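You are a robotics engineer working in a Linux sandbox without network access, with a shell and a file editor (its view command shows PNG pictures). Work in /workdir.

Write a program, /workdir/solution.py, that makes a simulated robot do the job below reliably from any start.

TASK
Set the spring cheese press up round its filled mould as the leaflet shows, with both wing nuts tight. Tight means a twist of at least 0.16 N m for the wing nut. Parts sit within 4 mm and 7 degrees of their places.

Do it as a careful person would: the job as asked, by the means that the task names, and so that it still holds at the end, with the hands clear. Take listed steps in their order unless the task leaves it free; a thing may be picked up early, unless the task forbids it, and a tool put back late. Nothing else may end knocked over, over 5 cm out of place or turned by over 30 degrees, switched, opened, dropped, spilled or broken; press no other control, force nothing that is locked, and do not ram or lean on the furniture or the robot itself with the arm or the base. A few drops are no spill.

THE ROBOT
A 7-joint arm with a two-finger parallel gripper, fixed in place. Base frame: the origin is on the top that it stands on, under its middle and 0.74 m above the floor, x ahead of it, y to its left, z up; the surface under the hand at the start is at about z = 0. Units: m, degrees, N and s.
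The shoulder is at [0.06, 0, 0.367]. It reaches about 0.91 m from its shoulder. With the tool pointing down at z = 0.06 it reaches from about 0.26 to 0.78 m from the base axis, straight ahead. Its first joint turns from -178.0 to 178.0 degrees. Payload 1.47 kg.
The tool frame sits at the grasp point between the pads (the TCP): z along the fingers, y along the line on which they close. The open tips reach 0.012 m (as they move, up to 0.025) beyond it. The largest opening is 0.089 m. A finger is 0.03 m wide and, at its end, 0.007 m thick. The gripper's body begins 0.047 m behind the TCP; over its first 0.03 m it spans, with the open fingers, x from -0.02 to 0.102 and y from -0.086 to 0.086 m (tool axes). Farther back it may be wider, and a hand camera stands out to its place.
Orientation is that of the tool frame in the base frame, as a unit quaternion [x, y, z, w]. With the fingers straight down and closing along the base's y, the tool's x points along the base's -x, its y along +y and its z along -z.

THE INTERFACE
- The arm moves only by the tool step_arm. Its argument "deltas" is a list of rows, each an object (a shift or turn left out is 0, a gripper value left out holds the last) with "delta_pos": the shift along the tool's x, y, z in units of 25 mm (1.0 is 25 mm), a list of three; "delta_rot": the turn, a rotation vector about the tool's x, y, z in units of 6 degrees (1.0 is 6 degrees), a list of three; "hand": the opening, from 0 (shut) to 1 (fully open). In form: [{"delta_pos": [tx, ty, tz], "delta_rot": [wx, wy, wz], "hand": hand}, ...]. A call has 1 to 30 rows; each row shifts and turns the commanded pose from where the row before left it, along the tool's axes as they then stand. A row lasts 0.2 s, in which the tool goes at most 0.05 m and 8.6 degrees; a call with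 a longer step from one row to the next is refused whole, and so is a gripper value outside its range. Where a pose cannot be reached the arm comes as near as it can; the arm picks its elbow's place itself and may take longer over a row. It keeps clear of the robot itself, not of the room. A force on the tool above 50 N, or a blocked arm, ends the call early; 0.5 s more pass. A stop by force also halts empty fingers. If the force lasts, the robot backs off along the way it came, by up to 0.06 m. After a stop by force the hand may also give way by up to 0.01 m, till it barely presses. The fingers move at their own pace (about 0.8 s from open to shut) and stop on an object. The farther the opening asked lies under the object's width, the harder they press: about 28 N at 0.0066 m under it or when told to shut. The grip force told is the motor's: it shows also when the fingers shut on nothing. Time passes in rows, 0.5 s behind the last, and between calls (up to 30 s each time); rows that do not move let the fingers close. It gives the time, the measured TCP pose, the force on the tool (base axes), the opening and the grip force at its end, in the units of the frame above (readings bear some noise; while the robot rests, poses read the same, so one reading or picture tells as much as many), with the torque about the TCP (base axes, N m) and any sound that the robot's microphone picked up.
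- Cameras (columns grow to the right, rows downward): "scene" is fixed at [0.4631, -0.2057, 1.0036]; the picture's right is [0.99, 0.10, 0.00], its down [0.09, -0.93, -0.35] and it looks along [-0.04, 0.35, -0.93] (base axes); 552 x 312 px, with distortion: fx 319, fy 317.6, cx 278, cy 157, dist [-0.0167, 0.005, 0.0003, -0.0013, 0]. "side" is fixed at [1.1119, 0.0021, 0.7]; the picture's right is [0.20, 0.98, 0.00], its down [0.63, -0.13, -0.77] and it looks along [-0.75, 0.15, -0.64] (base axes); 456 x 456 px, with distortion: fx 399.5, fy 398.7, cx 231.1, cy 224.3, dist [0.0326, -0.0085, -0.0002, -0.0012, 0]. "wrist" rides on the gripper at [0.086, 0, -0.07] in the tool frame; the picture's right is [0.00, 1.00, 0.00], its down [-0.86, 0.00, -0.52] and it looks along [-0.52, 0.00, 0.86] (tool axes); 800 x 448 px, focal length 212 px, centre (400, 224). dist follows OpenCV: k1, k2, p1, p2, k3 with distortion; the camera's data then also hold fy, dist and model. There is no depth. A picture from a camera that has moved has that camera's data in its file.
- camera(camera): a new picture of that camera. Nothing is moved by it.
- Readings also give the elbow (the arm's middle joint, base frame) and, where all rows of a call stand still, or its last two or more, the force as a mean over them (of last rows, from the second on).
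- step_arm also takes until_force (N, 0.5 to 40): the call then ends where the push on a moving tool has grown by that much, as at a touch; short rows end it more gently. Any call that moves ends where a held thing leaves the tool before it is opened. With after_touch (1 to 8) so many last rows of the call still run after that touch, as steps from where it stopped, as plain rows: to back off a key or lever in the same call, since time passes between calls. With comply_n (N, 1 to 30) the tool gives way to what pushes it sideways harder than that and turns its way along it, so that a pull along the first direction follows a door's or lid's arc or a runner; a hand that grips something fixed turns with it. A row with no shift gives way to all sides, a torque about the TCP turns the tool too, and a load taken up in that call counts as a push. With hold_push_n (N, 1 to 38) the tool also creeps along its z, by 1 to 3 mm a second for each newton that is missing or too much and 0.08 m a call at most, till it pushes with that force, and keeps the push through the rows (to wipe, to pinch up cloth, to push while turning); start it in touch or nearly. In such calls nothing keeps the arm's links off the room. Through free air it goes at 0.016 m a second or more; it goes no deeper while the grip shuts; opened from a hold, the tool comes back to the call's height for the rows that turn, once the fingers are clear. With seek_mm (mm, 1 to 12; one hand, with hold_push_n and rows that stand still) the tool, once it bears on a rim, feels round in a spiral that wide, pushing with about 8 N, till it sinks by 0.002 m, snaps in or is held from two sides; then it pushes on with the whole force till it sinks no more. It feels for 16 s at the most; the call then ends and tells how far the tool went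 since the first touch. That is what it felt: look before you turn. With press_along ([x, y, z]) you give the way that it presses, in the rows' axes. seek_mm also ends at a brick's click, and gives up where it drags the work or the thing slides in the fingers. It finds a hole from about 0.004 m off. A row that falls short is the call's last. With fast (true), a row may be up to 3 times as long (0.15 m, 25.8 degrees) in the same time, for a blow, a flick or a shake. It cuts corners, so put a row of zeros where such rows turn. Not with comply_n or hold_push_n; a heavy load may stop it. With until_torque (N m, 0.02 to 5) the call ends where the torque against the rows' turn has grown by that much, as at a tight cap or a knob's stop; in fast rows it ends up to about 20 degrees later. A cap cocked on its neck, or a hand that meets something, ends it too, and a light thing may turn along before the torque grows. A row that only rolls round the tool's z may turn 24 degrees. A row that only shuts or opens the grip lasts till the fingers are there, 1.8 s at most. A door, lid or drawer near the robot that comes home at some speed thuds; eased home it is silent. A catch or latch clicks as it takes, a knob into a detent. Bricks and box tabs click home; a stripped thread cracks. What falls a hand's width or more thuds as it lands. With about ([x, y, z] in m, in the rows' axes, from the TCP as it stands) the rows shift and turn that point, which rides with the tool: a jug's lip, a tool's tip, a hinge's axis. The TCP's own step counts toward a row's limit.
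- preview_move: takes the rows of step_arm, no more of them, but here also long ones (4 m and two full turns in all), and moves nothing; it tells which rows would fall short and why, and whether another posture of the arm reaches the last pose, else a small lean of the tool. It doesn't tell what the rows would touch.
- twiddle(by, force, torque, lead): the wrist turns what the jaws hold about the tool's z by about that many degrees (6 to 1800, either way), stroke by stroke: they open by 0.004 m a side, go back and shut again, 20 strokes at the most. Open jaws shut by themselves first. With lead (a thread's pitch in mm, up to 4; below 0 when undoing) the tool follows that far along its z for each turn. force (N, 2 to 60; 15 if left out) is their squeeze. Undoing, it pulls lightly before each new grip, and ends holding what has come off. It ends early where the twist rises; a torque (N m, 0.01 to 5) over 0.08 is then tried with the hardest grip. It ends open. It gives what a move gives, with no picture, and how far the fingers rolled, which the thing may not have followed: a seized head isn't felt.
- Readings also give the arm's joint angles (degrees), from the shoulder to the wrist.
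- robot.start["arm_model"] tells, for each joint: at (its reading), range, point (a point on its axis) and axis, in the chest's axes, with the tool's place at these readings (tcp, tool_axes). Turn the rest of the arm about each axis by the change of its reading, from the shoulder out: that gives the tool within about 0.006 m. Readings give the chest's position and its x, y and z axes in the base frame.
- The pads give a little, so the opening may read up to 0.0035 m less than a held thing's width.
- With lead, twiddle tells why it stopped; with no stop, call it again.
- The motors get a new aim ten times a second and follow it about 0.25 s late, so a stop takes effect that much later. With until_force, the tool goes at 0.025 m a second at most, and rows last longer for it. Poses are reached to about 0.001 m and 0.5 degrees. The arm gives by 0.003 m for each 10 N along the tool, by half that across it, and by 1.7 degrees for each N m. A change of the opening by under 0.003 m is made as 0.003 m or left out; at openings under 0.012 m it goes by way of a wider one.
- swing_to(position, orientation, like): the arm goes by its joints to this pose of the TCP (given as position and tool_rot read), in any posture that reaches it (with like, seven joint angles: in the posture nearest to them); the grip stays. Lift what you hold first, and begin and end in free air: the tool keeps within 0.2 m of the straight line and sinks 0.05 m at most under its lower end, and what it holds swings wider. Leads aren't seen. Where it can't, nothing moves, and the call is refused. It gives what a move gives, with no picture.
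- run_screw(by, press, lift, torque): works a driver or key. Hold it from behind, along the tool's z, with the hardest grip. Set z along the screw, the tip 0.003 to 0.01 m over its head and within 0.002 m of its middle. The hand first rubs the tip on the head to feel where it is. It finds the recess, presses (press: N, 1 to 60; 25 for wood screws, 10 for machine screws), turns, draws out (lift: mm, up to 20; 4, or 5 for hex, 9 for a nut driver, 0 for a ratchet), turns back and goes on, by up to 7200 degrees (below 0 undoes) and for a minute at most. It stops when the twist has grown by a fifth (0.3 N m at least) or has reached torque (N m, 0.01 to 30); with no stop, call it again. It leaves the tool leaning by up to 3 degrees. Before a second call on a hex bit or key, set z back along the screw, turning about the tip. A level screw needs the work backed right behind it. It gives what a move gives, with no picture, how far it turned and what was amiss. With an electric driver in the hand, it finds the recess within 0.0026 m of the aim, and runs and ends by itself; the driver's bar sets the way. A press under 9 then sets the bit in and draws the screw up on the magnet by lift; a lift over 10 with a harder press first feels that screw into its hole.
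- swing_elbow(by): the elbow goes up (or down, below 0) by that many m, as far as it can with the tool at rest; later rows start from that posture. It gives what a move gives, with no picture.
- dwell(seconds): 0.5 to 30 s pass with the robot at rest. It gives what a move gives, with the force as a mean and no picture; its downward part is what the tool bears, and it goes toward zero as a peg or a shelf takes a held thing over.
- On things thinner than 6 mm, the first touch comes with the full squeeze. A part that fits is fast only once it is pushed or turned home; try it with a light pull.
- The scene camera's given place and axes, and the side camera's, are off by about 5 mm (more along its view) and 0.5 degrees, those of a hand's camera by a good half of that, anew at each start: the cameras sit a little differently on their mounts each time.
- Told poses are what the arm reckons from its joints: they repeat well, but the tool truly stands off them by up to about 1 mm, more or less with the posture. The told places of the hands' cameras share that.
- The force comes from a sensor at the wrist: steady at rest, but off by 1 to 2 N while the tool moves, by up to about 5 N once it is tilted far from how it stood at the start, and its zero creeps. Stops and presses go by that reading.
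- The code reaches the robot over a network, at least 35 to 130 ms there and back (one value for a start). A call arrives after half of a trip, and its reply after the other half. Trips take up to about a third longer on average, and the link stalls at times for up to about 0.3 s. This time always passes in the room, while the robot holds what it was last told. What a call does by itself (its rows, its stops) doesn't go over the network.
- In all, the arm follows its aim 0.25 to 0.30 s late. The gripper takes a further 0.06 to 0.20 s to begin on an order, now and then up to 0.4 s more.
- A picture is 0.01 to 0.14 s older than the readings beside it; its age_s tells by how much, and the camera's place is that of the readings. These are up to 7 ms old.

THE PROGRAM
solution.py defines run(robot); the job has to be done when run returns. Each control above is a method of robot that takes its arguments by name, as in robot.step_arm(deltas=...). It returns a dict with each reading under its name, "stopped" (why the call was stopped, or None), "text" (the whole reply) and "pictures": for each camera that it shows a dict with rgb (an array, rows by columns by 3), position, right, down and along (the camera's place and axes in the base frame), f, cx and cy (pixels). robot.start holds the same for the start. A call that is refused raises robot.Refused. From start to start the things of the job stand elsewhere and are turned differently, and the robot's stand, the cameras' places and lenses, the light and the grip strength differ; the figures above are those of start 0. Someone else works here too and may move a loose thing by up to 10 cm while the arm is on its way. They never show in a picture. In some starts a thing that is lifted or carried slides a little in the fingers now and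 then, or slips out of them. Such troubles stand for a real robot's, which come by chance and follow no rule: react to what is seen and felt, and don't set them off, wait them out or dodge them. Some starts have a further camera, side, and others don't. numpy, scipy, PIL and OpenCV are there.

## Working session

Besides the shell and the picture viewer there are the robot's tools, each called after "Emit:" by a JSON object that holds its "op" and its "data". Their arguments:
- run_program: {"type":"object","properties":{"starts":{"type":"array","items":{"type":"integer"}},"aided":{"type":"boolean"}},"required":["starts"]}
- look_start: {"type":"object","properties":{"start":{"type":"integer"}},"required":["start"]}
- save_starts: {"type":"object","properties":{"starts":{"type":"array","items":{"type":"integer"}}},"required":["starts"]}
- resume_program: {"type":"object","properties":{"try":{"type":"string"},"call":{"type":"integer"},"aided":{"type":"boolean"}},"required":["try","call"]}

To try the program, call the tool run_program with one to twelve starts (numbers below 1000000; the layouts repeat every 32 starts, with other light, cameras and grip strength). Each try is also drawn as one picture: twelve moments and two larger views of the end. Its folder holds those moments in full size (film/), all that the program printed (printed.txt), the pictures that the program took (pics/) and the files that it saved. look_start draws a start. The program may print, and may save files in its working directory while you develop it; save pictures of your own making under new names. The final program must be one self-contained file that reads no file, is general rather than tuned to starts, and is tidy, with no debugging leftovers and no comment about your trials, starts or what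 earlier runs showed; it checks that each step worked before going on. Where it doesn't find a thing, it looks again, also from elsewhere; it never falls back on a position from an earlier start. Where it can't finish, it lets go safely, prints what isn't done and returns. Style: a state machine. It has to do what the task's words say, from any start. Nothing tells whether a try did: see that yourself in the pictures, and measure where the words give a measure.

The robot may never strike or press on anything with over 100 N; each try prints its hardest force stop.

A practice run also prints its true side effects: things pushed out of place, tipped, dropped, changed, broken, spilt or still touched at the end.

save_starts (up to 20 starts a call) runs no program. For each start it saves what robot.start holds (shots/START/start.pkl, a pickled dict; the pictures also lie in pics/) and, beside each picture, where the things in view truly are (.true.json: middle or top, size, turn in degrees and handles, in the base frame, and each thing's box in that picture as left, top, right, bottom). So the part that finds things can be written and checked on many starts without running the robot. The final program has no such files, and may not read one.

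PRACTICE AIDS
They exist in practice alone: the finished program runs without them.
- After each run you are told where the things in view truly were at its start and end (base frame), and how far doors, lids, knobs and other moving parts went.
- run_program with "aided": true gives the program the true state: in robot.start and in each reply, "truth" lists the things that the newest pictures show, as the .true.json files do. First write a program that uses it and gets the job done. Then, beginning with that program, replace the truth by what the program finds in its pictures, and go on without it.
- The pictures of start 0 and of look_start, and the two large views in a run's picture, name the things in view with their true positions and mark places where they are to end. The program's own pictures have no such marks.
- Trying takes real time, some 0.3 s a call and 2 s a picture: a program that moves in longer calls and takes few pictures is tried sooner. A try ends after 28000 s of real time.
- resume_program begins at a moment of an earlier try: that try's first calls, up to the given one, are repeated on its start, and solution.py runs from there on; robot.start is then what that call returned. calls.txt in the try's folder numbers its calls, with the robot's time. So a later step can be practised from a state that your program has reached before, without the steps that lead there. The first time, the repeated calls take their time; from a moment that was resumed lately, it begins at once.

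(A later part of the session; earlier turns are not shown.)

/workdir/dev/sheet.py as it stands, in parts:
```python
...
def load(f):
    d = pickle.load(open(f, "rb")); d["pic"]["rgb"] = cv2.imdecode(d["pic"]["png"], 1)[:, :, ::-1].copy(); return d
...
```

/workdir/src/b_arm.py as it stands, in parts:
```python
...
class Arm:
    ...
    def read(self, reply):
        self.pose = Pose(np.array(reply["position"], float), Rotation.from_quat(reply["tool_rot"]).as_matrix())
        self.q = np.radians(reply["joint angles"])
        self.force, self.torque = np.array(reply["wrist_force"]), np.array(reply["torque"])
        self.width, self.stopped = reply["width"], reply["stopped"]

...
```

```bash
cd /workdir; awk '/STATE approach/{f=1} f' runs/059_start371/log.txt | grep -v "MOUNT\|CANDID\|PIC" | cut -c1-175 | head -28; sed -n '500,520p' runs/058_start371/log.txt | cut -c1-175
```

```text
STATE approach wing nut
  658.1 set_jaws p [0.0913 0.3582 0.3102] e [-0.1 -0.2  0.2] [ 0.2 -0.2 -0.2] F [ 0.2 -0.2 -0.1] T [0.05 0.03 0.02] w 0.0579 [ 83 -20   2 140   1  60 -60]   
  661.8 swing p [0.5544 0.5971 0.1283] e [ 0.1 -0.9 -0.7] [0.1 0.2 0. ] F [-0.4  1.7  0.1] T [-0.23 -0.05 -0.04] w 0.0579 [50 64  0 57 -3 39  8]   
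  FIT wing nut q 0.62 err [-0.1 -0.2 -0.5] yaw -0.6 lean 0/0
  665.5 follow p [0.554  0.5996 0.0593] e [-0.3  0.4  0.3] [ 0.   0.1 -0.1] F [-0.3  1.5  0.4] T [-0.21 -0.03 -0.04] w 0.0579 [51 74  0 51 -3 36  9]   [('until_force', 8)]
  FIT wing nut q 0.60 err [-0.3  0.1 -0.4] yaw -0.7 lean 0/0
  667.5 follow p [0.5542 0.5998 0.0294] e [0.1 0.3 0.4] [0.1 0.2 0. ] F [0.  1.5 0.5] T [-0.2   0.   -0.03] w 0.0579 [51 79  0 46 -3 35  9]   [('until_force', 8)]
STATE pick wing nut
  669.0 set_jaws p [0.5543 0.5995 0.0294] e [0.2 0.  0.4] [0.1 0.  0. ] F [0.5 1.4 2.2] T [-0.26 -0.05 -0.05] w 0.0156 [51 79  0 46 -3 35  9]   
  670.0 follow p [0.5533 0.5997 0.0544] e [-0.8  0.2  0.4] [0.1 0.2 0. ] F [-0.3  1.   0.5] T [-0.14 -0.02 -0.02] w 0.0156 [51 75  0 50 -4 35  9]   
STATE relocate wing nut
  672.7 follow p [0.5537 0.5997 0.1405] e [-0.4  0.2  0.4] [0.  0.1 0. ] F [-0.2  1.9  0.5] T [-0.26 -0.01 -0.05] w 0.0156 [51 64  0 56 -4 40  9]   
  676.6 swing p [0.4812 0.3236 0.1394] e [-0.  -0.1 -0.6] [ 0.   0.4 -0. ] F [ 0.2  1.4 -0.3] T [-0.17  0.02  0.05] w 0.0156 [  36   26   -4  119   38   36 -102]   
  677.4 follow p [0.4812 0.3233 0.1292] e [-0.  -0.4 -0.1] [ 0.   0.4 -0. ] F [-0.1  1.1 -0.5] T [-0.13 -0.01  0.04] w 0.0156 [  36   27   -3  118   38   34 -103]   
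  681.1 follow p [0.4816 0.3237 0.0542] e [ 0.4 -0.  -0.1] [-0.   0.3 -0.1] F [-0.2  1.1 -0.4] T [-0.12 -0.03  0.03] w 0.0156 [  33   38    2  116   44   27 -110]   [('until_f
  684.8 follow p [0.4812 0.3241 0.0294] e [0. 0. 0.] [0. 0. 0.] F [-0.2  1.1  0.1] T [-0.15 -0.07  0.02] w 0.0156 [  33   42    2  114   47   25 -113] stopped in row 14: the f
  686.2 set_jaws p [0.4811 0.3241 0.0294] e [-0.1  0.   0. ] [0. 0. 0.] F [-0.1  1.2  0.3] T [-0.17 -0.02  0.03] w 0.0543 [  33   42    2  114   47   25 -113]   
  687.9 follow p [0.4804 0.3239 0.1295] e [-0.8 -0.2  0.1] [0. 0. 0.] F [ 0.3  1.3 -0.1] T [-0.14  0.04  0.05] w 0.0543 [  36   27   -3  119   38   34 -103]   
  FIT wing nut q 0.60 err [ 0.3 -0.5 -0.5] yaw -1.0 lean 0/0
STATE plan wing nut
STATE approach wing nut
  690.4 set_jaws p [0.4806 0.3241 0.1293] e [-0.6  0.  -0.1] [0. 0. 0.] F [0.2 1.3 0.2] T [-0.16  0.01  0.05] w 0.0345 [  36   27   -3  119   38   34 -103]   
  692.2 swing p [0.4816 0.3222 0.1273] e [ 0.3 -0.4 -0.5] [ 0.2 -0.1  0.1] F [-0.1 -0.1  0. ] T [ 0.01 -0.02  0.02] w 0.0345 [ 36  28   1 115  -1  37 -49]   
  FIT wing nut q 0.64 err [ 0.2 -0.5 -0.5] yaw -0.6 lean 0/0
  695.9 follow p [0.4815 0.3224 0.0583] e [ 0.3 -0.1  0.5] [ 0.3 -0.2 -0.1] F [ 0.  -0.4  0.2] T [0.07 0.   0.02] w 0.0345 [ 36  38   1 114  -1  29 -49]   [('until_force', 8)]
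  FIT wing nut q 0.62 err [ 0.1 -0.2 -0.5] yaw -0.4 lean 0/0
  698.0 follow p [0.4813 0.3226 0.0282] e [ 0.2 -0.2  0.4] [ 0.1 -0.   0.2] F [ 0.  -0.2  0. ] T [ 0.04 -0.01  0.02] w 0.0345 [ 36  42   1 112  -2  26 -49]   [('until_force', 
STATE pick wing nut
  PIC 68 
  FIT wing nut q 0.44 err [-0.6 -0.5  0.1] yaw -0.5 lean 90/90
  486.7 follow p [0.5576 0.6049 0.0282] e [-0.6 -0.3  0.4] [-0.  0. -0.] F [-0.4  2.8  0.7] T [-0.38 -0.04 -0.12] w 0.0585 [ 50  75   1  59   7  16 -12]   [('until_force', 8)]
STATE pick wing nut
  488.2 follow p [0.5576 0.6051 0.0266] e [0. 0. 0.] [0. 0. 0.] F [-0.2  2.3  1.3] T [-0.33  0.02 -0.09] w 0.0585 [ 50  76   1  59   7  16 -12] stopped in row 4: the force on 
  489.5 set_jaws p [0.5577 0.606  0.0288] e [0.1 0.9 2.2] [0. 0. 0.] F [-1.2  2.7  3.7] T [-0.36  0.01 -0.1 ] w 0.042 [ 50  76   1  59   7  16 -12]   
  490.8 follow p [0.5574 0.6044 0.0514] e [0. 0. 0.] [0. 0. 0.] F [-0.3  2.3  0.4] T [-0.3  -0.03 -0.1 ] w 0.0303 [ 50  71   1  63   7  16 -11] stopped in row 2: the held thin
SETBACK stopped in row 2: the held thing left the tool; the commanded pose is now the measured one
STATE recover wing nut
  492.0 rest p [0.5574 0.6044 0.0513] e [ 0.   0.  -0.1] [0. 0. 0.] F [-0.2  2.6  0.2] T [-0.33 -0.02 -0.1 ] w 0.0303 [ 50  71   1  63   7  16 -11]   
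  495.8 follow p [0.5567 0.6047 0.2629] e [-0.7  0.3 -0.1] [0. 0. 0.] F [-0.1  2.6  0.3] T [-0.33 -0.01 -0.1 ] w 0.0303 [50 48  0 68  5 34 -9]   
STATE survey wing nut
  497.2 set_jaws p [0.5567 0.6047 0.2628] e [-0.7  0.3 -0.2] [0. 0. 0.] F [-0.1  2.3  0.5] T [-0.31  0.   -0.08] w 0.0885 [50 48  0 68  5 34 -9]   
  PIC 69 
  501.2 swing p [0.372  0.1796 0.3093] e [-0.3  0.7 -0.7] [-0.2 -0.2 -0.2] F [ 0.3 -0.3 -0.2] T [0.06 0.04 0.03] w 0.0885 [ 30 -20   0 140   0  60  60]   
  PIC 70 
  504.2 swing p [0.4133 0.2457 0.31  ] e [0.4 0.3 0. ] [ 0.  -0.2 -0.3] F [-0.2  2.6  0.4] T [-0.33 -0.01 -0.15] w 0.0885 [ 36 -23  -1 156  -2  16   2]   
  PIC 71 
  506.5 swing p [0.256  0.4156 0.3095] e [ 0.4 -0.5 -0.5] [-0.1  0.1 -0.1] F [-0.1  2.7  0.3] T [-0.35 -0.01 -0.07] w 0.0885 [ 64 -17   1 150   1  15  -1]   
  PIC 72 
  507.9 swing p [0.0977 0.4281 0.3106] e [ 0.2 -0.1  0.6] [-0.1 -0.3 -0.1] F [0.  2.1 0.3] T [-0.27 -0.01  0.01] w 0.0885 [ 83 -23   2 156   1  17  -1]   
```

```bash
cd /workdir; python3 - <<'E'
import glob, re, collections, pickle, numpy as np
rows = []
for run in sorted(glob.glob('runs/0[2-5]*')):
    try: L = open(run + '/log.txt').read().split("\n")
    except FileNotFoundError: continue
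    F = sorted(glob.glob(run + '/p*.pkl'))[:8]; base = None
    for f in F:
        for t in pickle.load(open(f, 'rb'))['truth']:
            if t['name'] == 'press base': base = np.array(t['centre'])
    if base is None: continue
    tag, grip, w0 = "", None, None
    for l in L:
        if l.startswith("STATE"): tag = l[6:]
        m = re.match(r"  ([\d.]+) (follow|swing|set_jaws|rest) p \[([^\]]*)\].* w ([\d.]+) ", l)
        if not m: continue
        t, p, w = float(m[1]), np.array(m[3].split(), float), float(m[4])
        if m[2] == "set_jaws": grip = (t, p, w) if tag.startswith("pick") and grip is None or tag.startswith("pick") else None
        elif grip and w < grip[2] - 0.003 and not tag.startswith("stand_up"):
            rows.append((tag.split(" ", 1)[1], tag.split()[0], m[2], round(t - grip[0], 1), round(np.hypot(*(p - grip[1])[:2]), 2), round(np.hypot(*(p - base)[:2]), 2), round(p[2], 2))); grip = None
for r in sorted(rows): print(*r)
E
```

```text
collar carry follow 2.5 0.0 0.3 0.14
collar carry swing 2.4 0.05 0.18 0.08
collar carry swing 4.2 0.14 0.17 0.23
cross bar carry follow 1.7 0.0 0.23 0.06
cross bar carry follow 1.8 0.0 0.24 0.06
cross bar carry follow 2.0 0.0 0.18 0.06
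cross bar carry follow 2.3 0.0 0.14 0.14
cross bar carry follow 2.3 0.0 0.15 0.14
cross bar carry follow 2.4 0.0 0.17 0.17
cross bar carry follow 2.4 0.0 0.25 0.16
cross bar carry follow 2.5 0.0 0.23 0.16
cross bar carry follow 2.5 0.0 0.29 0.14
cross bar carry follow 2.6 0.0 0.24 0.19
cross bar carry follow 2.6 0.0 0.3 0.14
cross bar carry follow 2.8 0.0 0.22 0.23
cross bar carry swing 1.7 0.0 0.49 0.05
cross bar carry swing 4.7 0.12 0.13 0.26
cross bar carry swing 5.0 0.14 0.11 0.36
cross bar pick follow 1.0 0.0 0.13 0.05
cross bar pick follow 1.0 0.0 0.23 0.05
cross bar pick follow 1.0 0.0 0.29 0.05
cross bar pick follow 1.2 0.0 0.27 0.05
cross bar pick follow 1.2 0.0 0.3 0.05
drip dish carry follow 2.3 0.0 0.2 0.14
drip dish carry follow 2.4 0.0 0.22 0.14
drip dish carry follow 3.7 0.0 0.36 0.16
drip dish carry follow 3.8 0.02 0.18 0.2
drip dish carry swing 5.2 0.13 0.17 0.28
drip dish pick follow 1.3 0.0 0.3 0.06
follower carry follow 1.6 0.0 0.3 0.08
follower carry follow 2.5 0.0 0.21 0.14
follower carry follow 2.5 0.0 0.32 0.14
follower carry follow 2.6 0.0 0.32 0.14
follower carry follow 3.5 0.0 0.32 0.29
follower carry follow 3.6 0.0 0.3 0.3
follower pick follow 1.2 0.0 0.3 0.07
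follower pick follow 1.5 0.0 0.32 0.08
mould carry follow 2.5 0.0 0.23 0.14
mould carry follow 2.6 0.0 0.38 0.2
mould carry follow 2.7 0.0 0.21 0.14
mould carry follow 2.7 0.0 0.23 0.14
mould carry follow 2.8 0.0 0.28 0.2
mould carry follow 2.9 0.0 0.3 0.14
mould carry follow 3.0 0.0 0.22 0.17
mould carry swing 2.5 0.09 0.27 0.22
mould carry swing 2.5 0.16 0.08 0.2
mould carry swing 2.7 0.11 0.35 0.2
mould carry swing 2.7 0.13 0.41 0.34
mould carry swing 2.8 0.05 0.19 0.21
mould carry swing 3.5 0.1 0.4 0.27
spring carry follow 2.4 0.0 0.19 0.14
spring carry follow 2.8 0.0 0.26 0.2
spring carry follow 3.0 0.0 0.28 0.2
spring carry swing 3.8 0.05 0.1 0.19
spring carry swing 3.8 0.06 0.2 0.17
spring carry swing 4.4 0.07 0.18 0.18
spring recover rest 4.7 0.0 0.27 0.2
wing nut carry follow 2.4 0.0 0.32 0.14
wing nut pick follow 1.0 0.0 0.3 0.05
wing nut pick follow 1.1 0.0 0.3 0.05
wing nut pick follow 1.3 0.0 0.34 0.05
wing nut pick follow 1.6 0.0 0.3 0.05
wing nut pick follow 11.0 0.24 0.24 0.02
wing nut pick follow 11.0 0.31 0.23 0.02
wing nut pick follow 11.3 0.12 0.17 0.02
wing nut pick follow 12.0 0.32 0.23 0.02
wing nut pick follow 12.4 0.43 0.38 0.02
wing nut pick follow 12.8 0.28 0.24 0.02
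wing nut pick follow 12.9 0.16 0.15 0.02
wing nut pick follow 13.6 0.17 0.25 0.02
wing nut pick follow 13.7 0.24 0.21 0.02
wing nut pick follow 13.7 0.36 0.27 0.02
wing nut pick follow 13.9 0.25 0.25 0.02
wing nut pick follow 14.8 0.16 0.25 0.02
wing nut pick follow 14.8 0.25 0.33 0.02
wing nut pick follow 23.4 0.19 0.13 0.02
wing nut recover rest 3.0 0.0 0.15 0.05
wing nut recover rest 3.1 0.0 0.22 0.05
wing nut recover rest 3.3 0.0 0.25 0.1
wing nut recover rest 5.8 0.03 0.3 0.11
wing nut recover rest 6.7 0.12 0.12 0.16
wing nut recover rest 8.1 0.34 0.17 0.36
wing nut recover rest 9.1 0.02 0.28 0.14
wing nut recover rest 9.5 0.12 0.34 0.11
wing nut recover rest 13.5 0.29 0.18 0.36
wing nut recover rest 20.1 0.8 0.53 0.06
wing nut relocate follow 1.6 0.0 0.12 0.06
wing nut relocate follow 3.0 0.0 0.34 0.14
```

```bash
cd /workdir; ls; cat build.sh; ls runs | tail -15; wc -l src/*.py solution.py; tail -5 solution.py
```

```text
__pycache__
build.sh
dev
pics
runs
shots
solution.py
src
start0
#!/bin/bash
cd /workdir
ALL="src/a_geo.py src/b_arm.py src/c1_shapes.py src/c2_view.py src/c3_eyes.py src/d_job.py"
case $1 in
 debug) cat $ALL src/x_debug.py > solution.py;;
 final) cat $ALL | grep -v '^ *trace(' > solution.py;;
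esac
python3 -m py_compile solution.py
057_start366
057_start367
058_start368
058_start369
058_start370
058_start371
058_start372
058_start373
058_start374
058_start375
058_start376
058_start377
058_start378
058_start379
059_start371
   397 src/a_geo.py
   302 src/b_arm.py
   164 src/c1_shapes.py
   230 src/c2_view.py
   277 src/c3_eyes.py
   465 src/d_job.py
    58 src/x_debug.py
  1900 solution.py
  3793 total
def look_round(self):
    state = _look_round(self)
    for p in self.world.steps[:_FITTED]: p.pose = self.world.seat(p); p.fitted = True
    return state
Job.look_round = look_round
```

```bash
cd /workdir; ./build.sh debug; cat src/d_job.py
```

```text
# ---------------------------------------------------------------- the job

TIGHT = 0.23              # N m, with a margin over the twist that is asked
FIRST_TURN = 120          # degrees, with which a nut takes the thread
STROKE_OPENING = 0.056    # clears the wings
LOOKOUT = 0.33            # a height at which the hand is above everything on the table
# Turn from the base's azimuth, reach, roll and tilt of the hand.
VIEWPOINTS = ((-35, 0.36, -60, 0), (-30, 0.43, 0, 31), (0, 0.46, 0, 31), (30, 0.43, 0, 31), (35, 0.36, 60, 0))


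class Job:
    """The state machine. Each state is a method that returns the next state, or None at the end."""
    MOST_SETBACKS = 12       # in one step
    MOST_STATES = 500
    MOST_GRASPS = 8

    def __init__(self, robot):
        self.robot, self.world, self.arm = robot, World(), Arm(robot)
        self.planner, self.eyes = Planner(self.arm.kin, self.world), Eyes(self.arm, self.world)
        self.part = None      # the part being worked on
        self.hold = None      # its pose in the tool frame while it is held
        self.grasp = None     # how it is taken
        self.then = None      # the state that follows the grasp
        self.fitting = None   # how it is put in
        self.setbacks = self.grasps = self.surveys = 0

    def run(self):
        state, steps = self.look_round, itertools.count()
        while state is not None and self.setbacks < self.MOST_SETBACKS + 3:
            if self.setbacks >= self.MOST_SETBACKS or next(steps) > self.MOST_STATES:
                state = self.finish
            try:
                trace("STATE", state.__name__, self.part and self.part.kind.name)
                state = state()
            except (Setback, self.robot.Refused, ValueError, cv2.error) as trouble:
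                trace("SETBACK", trouble)
                print(f"{state.__name__}: {trouble}")
                self.count_setbacks(self.setbacks + 1)
                state = self.recover
        undone = [f"{part.kind.name} not fitted" for part in self.world.steps if not part.fitted] + \
            ["wing nut not tight" for nut in self.world.nuts if not nut.tight]
        print("Not done: " + ", ".join(undone) if undone else "The press is set up, and both wing nuts are tight.")

    def count_setbacks(self, count):
        """With each setback in a step, fainter sightings and other ways are given a turn."""
        self.setbacks, self.planner.variety, self.eyes.strictness = count, min(count / 2, 4), max(0.9 ** count, 0.5)

    # ------------------------------------------------------------ going places

    def travel(self, goal, q):
        """Takes the hand, with what it holds, to a pose in free air."""
        arm = self.arm
        balls, but = np.vstack([finger_balls(arm.width), PALM_BALLS]), []
        if self.hold is not None:
            points = self.hold(self.part.kind.hull())
            balls, but = np.vstack([balls, np.c_[points, np.zeros(len(points))]]), [self.part]
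        (rise, fall), postures = self.planner.route(arm.q, q, balls, but)
        if rise > MM and not arm.shift(UP * rise) and self.hold is not None:
            self.check_hold()
        for posture in postures[:-1]:
            arm.swing(posture)
        arm.swing(postures[-1], goal.shifted(UP * fall))
        if fall > MM:
            self.go(goal)

    def go(self, goal, pace=0.03, **options):
        if not self.arm.move(goal, pace, **options):
            raise Setback(self.arm.stopped or "the hand did not get there")

    def go_above(self, option):
        self.travel(option.pose.shifted(UP * option.rise), option.above)

    def look_from(self, options):
        """A list with the view from the best of the options; it is empty if none of them is within reach."""
        option = self.planner.best(options)
        if option is None:
            return []
        self.go_above(option)
        return [self.eyes.look()]

    # ------------------------------------------------------------ holding

    def squeezed(self):
        """The opening that is asked of the jaws for a firm grip."""
        return max(0.0, self.grasp.width - self.grasp.give - 0.012)

    def holding(self):
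        return self.hold is not None and self.arm.width > self.squeezed() + MM

    def check_hold(self):
        if not self.holding() or not self.grasp.grips(self.arm.width):
            raise Setback(f"the {self.part.kind.name} has slipped")

    def let_go(self, opening, rise, slide_out=0.0):
        self.part.pose, self.hold = self.arm.pose @ self.hold, None
        self.arm.set_jaws(opening)
        if slide_out:
            self.arm.shift(-self.arm.aim.R[:, 2] * slide_out, 4 * MM)
        self.arm.shift(UP * rise)

    def best_fitting(self, hold):
        part, seat = self.part, self.world.seat(self.part)
        options = self.planner.placings(part, hold, seat, (0, 180) if part.kind is BAR else range(0, 360, 15))
        if part.kind is NUT:    # the wrist alone has to start the thread
            azimuth = self.arm.kin.azimuth(seat.p)
            options = [option for option in options
                       if option.pose.lean > 165 and wrap(azimuth - option.pose.yaw) < 155 - FIRST_TURN]
        for option in options:
            option.cost = 2 * abs(option.pose.R[:, 1] @ seat.R[:, 1]) if part.rod else 0
        nested = [other for other in self.world.steps if other.kind is MOULD and part.kind is FOLLOWER]
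        return self.planner.best(options, but=[part] + nested)

    def best_setting_down(self, attitudes):
        """Where and how to put the held part on a bare spot of the table, in one of the given (axes, cost)."""
        kind, world, kin = self.part.kind, self.world, self.arm.kin
        spots, margins = world.bare_spots[:, :3], world.bare_spots[:, 3]
        room = np.minimum(world.room(np.c_[spots, 0 * margins][:, None], [self.part]), margins) - kind.length / 2
        ways = [abs(apart(spot, kin.shoulder) - 0.52) / 0.05 + apart(spot, world.base.pose.p) / 0.1 for spot in spots]
        costs = ways + np.maximum(0, 0.14 - room) / 0.02
        good = [index for index in np.argsort(costs) if room[index] > 0.02 and kin.azimuth(spots[index]) < LAST_AZIMUTH]
        options = [Option(resting(kind, spots[index], spin(yaw) @ R) @ self.hold.inverse(),
                          min(self.grasp.width + 0.012, FULL_OPENING), costs[index] + cost)
                   for index in good[:12] for R, cost in attitudes for yaw in range(0, 360, 30)]
        return self.planner.best(options, but=[self.part])

    def set_down(self, attitudes=(), slide_out=0.0):
        """Puts the held part on a bare spot, or else back where it was taken."""
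        option = self.best_setting_down(attitudes or [(self.part.at_rest().R, 0)]) or self.grasp
        self.go_above(option)
        if self.arm.move(option.pose.shifted(UP * 0.025), until_force=8):
            self.arm.move(option.pose.shifted(-UP * MM), 2 * MM, until_force=3)
        self.let_go(option.opening, option.rise, slide_out)

    def over_seat(self, height):
        """The tool pose, headed as it is now, that holds the part upright over its seat at a height."""
        seat, now = self.world.seat(self.part), self.arm.aim @ self.hold
        yaw = now.yaw + wrap(seat.yaw - now.yaw, 180) if self.part.kind is BAR else now.yaw
        return Pose(seat.p * FLAT + UP * height, spin(yaw)) @ self.hold.inverse()

    def held_height(self):
        return (self.arm.pose @ self.hold).p[2]

    # ------------------------------------------------------------ states: finding

    def look_round(self):
        """Finds the base and the leaflet, from above everything and close to the robot."""
        arm, kin, world = self.arm, self.arm.kin, self.world
        arm.set_jaws(FULL_OPENING)
        arm.shift(UP * max(0, LOOKOUT - arm.pose.p[2]))
        views, start = [self.eyes.look()], kin.azimuth(arm.pose.p)
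        middle, roll = np.clip(start, -25, 25) + (0, 15, -15)[self.setbacks % 3], np.copysign(155, arm.q[6])
        if arm.q[1] > 0 and abs(arm.q[2]) > np.radians(45):    # with the elbow out sideways the hand would sag
            arm.swing(kin.stand_upper_arm(arm.q))
        for turn in (-45, 0, 45)[::1 if start < middle else -1]:
            pose = Pose(kin.around(middle + turn, 0.38, LOOKOUT), down(middle + turn - roll))
            q = kin.solve(pose)
            if q is not None:
                arm.swing(q, pose)
                views.append(self.eyes.look())
        self.eyes.get_bearings(views)
        trace("  FOUND", world)
        for part in (world.base, world.leaflet):
            if part.pose is None:
                raise Setback(f"the {part.kind.name} is not in sight")
        return self.survey

    def survey(self):
        """Looks over the table from several places round the base, other ones each time."""
        arm, kin = self.arm, self.arm.kin
        arm.set_jaws(FULL_OPENING)
        views, middle = [self.eyes.look()], kin.azimuth(self.world.base.pose.p)
        aside = (0, 1, -1)[self.surveys % 3]
        self.surveys += 1
        for turn, reach, roll, tilt in VIEWPOINTS[::1 if kin.azimuth(arm.pose.p) < middle else -1]:
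            azimuth = min(middle + turn + 12 * aside, LAST_AZIMUTH)
            pose = Pose(kin.around(azimuth, reach, 0.31), down(azimuth + roll + 25 * aside, tilt))
            views += self.look_from([Option(pose, FULL_OPENING, rise=0)])
        self.eyes.search(views)
        return self.choose

    def choose(self):
        """Takes up the first step of the leaflet that is not done."""
        world = self.world
        todo = [part for part in world.steps if not part.fitted]
        if not todo:
            return self.tighten
        self.part = todo[0]
        if any(part.pose is None for part in todo) and self.surveys < 3:
            return self.survey
        if self.part.pose is None:
            raise Setback(f"the {self.part.kind.name} is not in sight")
        return self.plan

    # ------------------------------------------------------------ states: fetching

    def plan(self):
        """Chooses a grasp to fit the part, else to stand it up, else a way to move it somewhere better."""
        part, planner = self.part, self.planner
        self.grasps += 1
        if self.grasps > self.MOST_GRASPS:
            self.grasps = 0
            raise Setback(f"the {part.kind.name} cannot be taken the right way")
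        if part.upright:
            self.then = self.carry
            self.grasp = planner.best(planner.grasps(part), part,
                                      suits=lambda option: self.best_fitting(option.pose.inverse() @ part.pose))
        else:
            self.then = self.stand_up
            self.grasp = planner.best(planner.righting_grasps(part), part)
        if self.grasp is None:
            self.then = self.relocate
            self.grasp = planner.best(planner.grasps(part) + planner.rough_grasps(part), part)
        if self.grasp is None and part.kind is FOLLOWER:
            self.then = self.drag
            self.grasp = planner.best_drag(part)
        if self.grasp is None:
            raise Setback(f"there is no room to take the {part.kind.name}")
        return self.approach

    def approach(self):
        """Comes down to the part in two stages, with a look before each."""
        arm, part, grasp = self.arm, self.part, self.grasp
        arm.set_jaws(grasp.opening)
        self.go_above(grasp)
        pose = grasp.pose
        for rise in (max(0.03, part.kind.height - part.kind.tips_at + 0.012), 0):
            before = part.pose
            self.eyes.find(part, self.eyes.look())
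            turn = 0 if part.kind.is_round and part.upright else wrap(part.pose.yaw - before.yaw)
            tilt = (before.inverse() @ part.pose).lean
            if apart(before.p, part.pose.p) > 8 * MM or abs(turn) > 12 or tilt > (12 if part.rod else 7):
                return self.plan
            pose = pose.turned(spin(turn), before.p).shifted((part.pose.p - before.p) * FLAT)
            self.go(pose.shifted(part.off_rest().R[:, 2] * rise), until_force=8)
        return self.drag if self.then == self.drag else self.pick

    def drag(self):
        """Draws the follower nearer under the finger tips."""
        arm, part = self.arm, self.part
        back = -level(arm.aim.yaw)
        ways = np.r_[np.zeros(10), np.linspace(0, DRAG, 20)]    # the push builds up first
        arm.follow([arm.aim.shifted(back * way) for way in ways], hold_push_n=6, press_along=(-UP @ arm.aim.R).tolist())
        part.pose = part.pose.shifted(back * DRAG)
        arm.shift(UP * self.grasp.rise)
        self.eyes.find(part, self.eyes.look())
        return self.plan

    def pick(self):
        arm, part, grasp = self.arm, self.part, self.grasp
        if part.kind is NUT and not part.upright:    # a wing may lie on the table, so the tips go right down to it
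            arm.shift(-UP * 5 * MM, 1.5 * MM, until_force=3)
        arm.set_jaws(self.squeezed())
        if not grasp.grips(arm.width):
            arm.set_jaws(grasp.opening)
            raise Setback(f"the jaws missed the {part.kind.name}")
        self.hold = arm.pose.inverse() @ part.pose
        if part.on_table:
            part.at_press = None
        self.go(arm.aim.shifted(UP * 0.025), 0.015)
        if gaps([STAND_PLATE], part.pose(part.kind.hull())).min() < 0.015:
            self.go(arm.aim.shifted(self.planner.way_out(part)))
        self.check_hold()
        return self.then

    def relocate(self):
        self.set_down()
        self.eyes.find(self.part, self.eyes.look())
        return self.plan

    def stand_up(self):
        """Tips the lying part most of the way onto its underside; its weight does the rest."""
        part = self.part
        leans = (90,) if part.pose.lean > 105 else {BAR: (40, 45), SPRING: (0, 5, 10), NUT: (15, 20, 25)}[part.kind]
        self.set_down([(tipped(part.pose.yaw, lean), lean / 3) for lean in leans], 0.02 * (part.kind is BAR))
        if part.pose.lean < 60:
            part.pose = Pose(part.pose.p * FLAT, spin(part.pose.yaw))
        self.eyes.find(part, self.eyes.look())
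        return self.plan

    def carry(self):
        self.fitting = self.best_fitting(self.hold)
        if self.fitting is None:
            raise Setback(f"there is no room to fit the {self.part.kind.name}")
        self.go_above(self.fitting)
        return self.align

    # ------------------------------------------------------------ states: fitting

    def align(self):
        """Sees the base and the held part in one picture, and brings the part over its seat."""
        base = self.world.base
        for height in (0.015, 0.004):
            self.check_hold()
            view, before = self.eyes.look(), base.pose
            self.hold = self.eyes.in_hand(self.part, self.hold, view)
            self.eyes.find(base, view)
            if apart(before.p, base.pose.p) > 8 * MM or abs(wrap(base.pose.yaw - before.yaw)) > 5:
                return self.carry
            if (self.arm.pose @ self.hold).lean > 20:
                raise Setback(f"the {self.part.kind.name} has turned in the fingers")
            self.go(self.over_seat(self.part.kind.mouth + height), until_force=8)
            self.part.at_press = self.arm.pose @ self.hold
        return self.enter

    def enter(self):
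        """Lowers the held part through the mouth of its seat, feeling round for the way in if it catches."""
        arm, kind = self.arm, self.part.kind
        inside = max(kind.mouth - (12 if kind.mouth == ROD_TOP else 6) * MM, kind.seat)
        ahead = heading(np.cross(UP, arm.pose.R[:, 1]))
        probes = [(0, 0)] + [(radius, angle) for radius, count in ((1.3, 6), (2.6, 10), (3.9, 14))
                             for angle in np.arange(count) * 360 / count]
        for radius, angle in sorted(probes, key=lambda probe: probe[0] * (2 - abs(level(probe[1])[0]))):
            self.check_hold()
            aside = level(ahead + angle) * radius * MM
            arm.move(self.over_seat(kind.mouth + 3 * MM).shifted(aside))
            arm.move(self.over_seat(inside - MM).shifted(aside), MM, until_force=7)
            trace("LOWER", radius, angle, (arm.pose @ self.hold).p, arm.force)
            if self.held_height() < inside + 2 * MM:
                return self.start_thread if kind is NUT else self.lower
            arm.shift(UP * 4 * MM)
        raise Setback(f"the {kind.name} does not go in")

    def lower(self):
        """Takes the part down to its seat and lets go; on the rods it may slide the rest of the way."""
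        arm, seat = self.arm, self.part.kind.seat
        for _ in range(3):
            if self.held_height() > seat + 8 * MM:
                arm.shift(UP * (seat + 6 * MM - self.held_height()), 5 * MM, until_force=10)
            if seat + 2 * MM < self.held_height() < seat + 8 * MM:
                arm.shift(UP * (seat - MM - self.held_height()), 1.5 * MM, until_force=4)
        self.let_go(self.fitting.opening, self.fitting.rise)
        return self.check_fit

    def start_thread(self):
        self.arm.twist(FIRST_TURN, (self.arm.pose @ self.hold).p, pace=12, hold_push_n=4)
        self.let_go(STROKE_OPENING, 0.04)
        return self.check_fit

    def check_fit(self):
        self.part.at_press = self.part.pose
        return self.note_fit if self.eyes.on_seat(self.part, self.eyes.look()) else self.inspect

    def inspect(self):
        """Looks for the part on the press from several sides; if it is out of its place there, it is taken again."""
        part, seat, views = self.part, self.world.seat(self.part), []
        over = seat.p * FLAT + UP * (ROD_TOP + 0.045)
        self.arm.set_jaws(FULL_OPENING)
        for side in self.planner.random.uniform(0, 120) + np.array([0, 120, 240]):
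            part.pose = part.at_press
            options = [Option(Pose(over, down(side + turn, tilt)), FULL_OPENING, (abs(turn) + abs(tilt)) / 20, rise=0)
                       for turn in (0, -30, 30) for tilt in (0, -20, 20)]
            for view in self.look_from(options):
                if self.eyes.on_seat(part, view):
                    return self.note_fit
                views.append(view)
        if views and self.eyes.find_on_press(part, [part.at_press, seat], views):
            return self.note_fit if self.world.seated(part) else self.plan
        return self.survey

    def note_fit(self):
        self.part.fitted, self.grasps = True, 0
        self.count_setbacks(0)
        return self.choose

    # ------------------------------------------------------------ states: tightening

    def tighten(self):
        """Runs the nuts down by turns, so that the cross bar stays level."""
        loose = [nut for nut in self.world.nuts if not nut.tight]
        if not loose:
            return self.finish
        self.part = min(loose, key=lambda nut: nut.turned)
        if self.part.turned > 20 * 360:
            raise Setback("the wing nut does not get tight")
        return self.run_down

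    def run_down(self):
        """Turns a nut by its boss, about half a turn at a stroke, till it meets the collar."""
        arm, nut = self.arm, self.part
        azimuth = arm.kin.azimuth(self.world.seat(nut).p)

        def grip(yaw):
            height = nut.pose.p[2] + 4 * MM + tip_reach(NUT.width)
            return Pose(self.world.seat(nut).p * FLAT + UP * height, down(yaw + wrap(nut.pose.yaw - yaw, 180)))

        option = Option(grip(azimuth + 45), STROKE_OPENING, rise=0.04)
        if self.planner.posture(option) == np.inf:
            raise Setback("the wing nut is out of reach")
        arm.set_jaws(STROKE_OPENING)
        self.go_above(option)
        nut.at_press = nut.pose
        if not self.eyes.on_seat(nut, self.eyes.look()):
            nut.pose = nut.at_press
            if self.setbacks > 1:
                nut.fitted = False
                raise Setback("the wing nut is not seen on its rod")
        self.go(grip(option.pose.yaw), until_force=6)
        axis = arm.aim.p * FLAT
        for stroke in range(4):
            if stroke:
                arm.twist(-180, axis)
            arm.set_jaws(0)
            if abs(arm.width - NUT.width) > 3 * MM:
                arm.set_jaws(STROKE_OPENING)
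                raise Setback("the jaws missed the wing nut")
            start = wrap(arm.aim.yaw - azimuth)
            free = arm.twist(start + 90, axis, pace=12, until_torque=0.1)
            nut.tight = not free and self.snug(axis)
            turned = start - wrap(arm.pose.yaw - azimuth)
            trace("STROKE", nut.rod, arm.torque, arm.force, arm.width, nut.tight, round(turned))
            nut.pose, nut.turned = Pose(nut.pose.p - UP * PITCH * turned / 360, spin(arm.pose.yaw)), nut.turned + turned
            axis = axis + arm.force * FLAT * 0.03 * MM
            arm.set_jaws(STROKE_OPENING)
            if not free:
                break
        arm.shift(UP * 0.04)
        return self.tighten

    def snug(self, axis):
        """Turns on in small steps, in which the pads come to bear on the wings. Returns whether the nut is tight."""
        for _ in range(22):
            self.arm.twist(2.5, axis)
            trace("SNUG", self.arm.torque, self.arm.force, self.arm.width)
            if self.arm.torque[2] > TIGHT:
                return True
        return False

    # ------------------------------------------------------------ states: trouble and the end

    def get_clear(self):
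        """Lifts the hand off whatever it is at."""
        arm = self.arm
        arm.rest()
        if not self.holding():
            self.hold = None
        top = ROD_TOP if gaps(self.world.base.solids(), arm.pose.p) < 0.25 else 0.08
        arm.aim = arm.pose
        arm.shift(UP * np.clip(top + 0.07 - arm.pose.p[2], 0, 0.25), 0.015)

    def recover(self):
        if self.world.base.pose is not None:
            self.get_clear()
        if self.hold is not None:
            if self.setbacks == 1 and self.then == self.carry:
                return self.carry
            self.set_down()
            self.part.at_press = None
        if self.world.base.pose is None or self.world.leaflet.pose is None:
            return self.look_round
        lost_at_press = self.part and self.part.at_press and not self.part.fitted
        return self.inspect if lost_at_press else self.survey

    def finish(self):
        """Leaves the hand empty and clear of the press."""
        if self.world.base.pose is not None:
            self.get_clear()
        if self.hold is not None:
            self.set_down()
        self.arm.shift(UP * max(0, 0.32 - self.arm.pose.p[2]))


def run(robot):
    Job(robot).run()
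```

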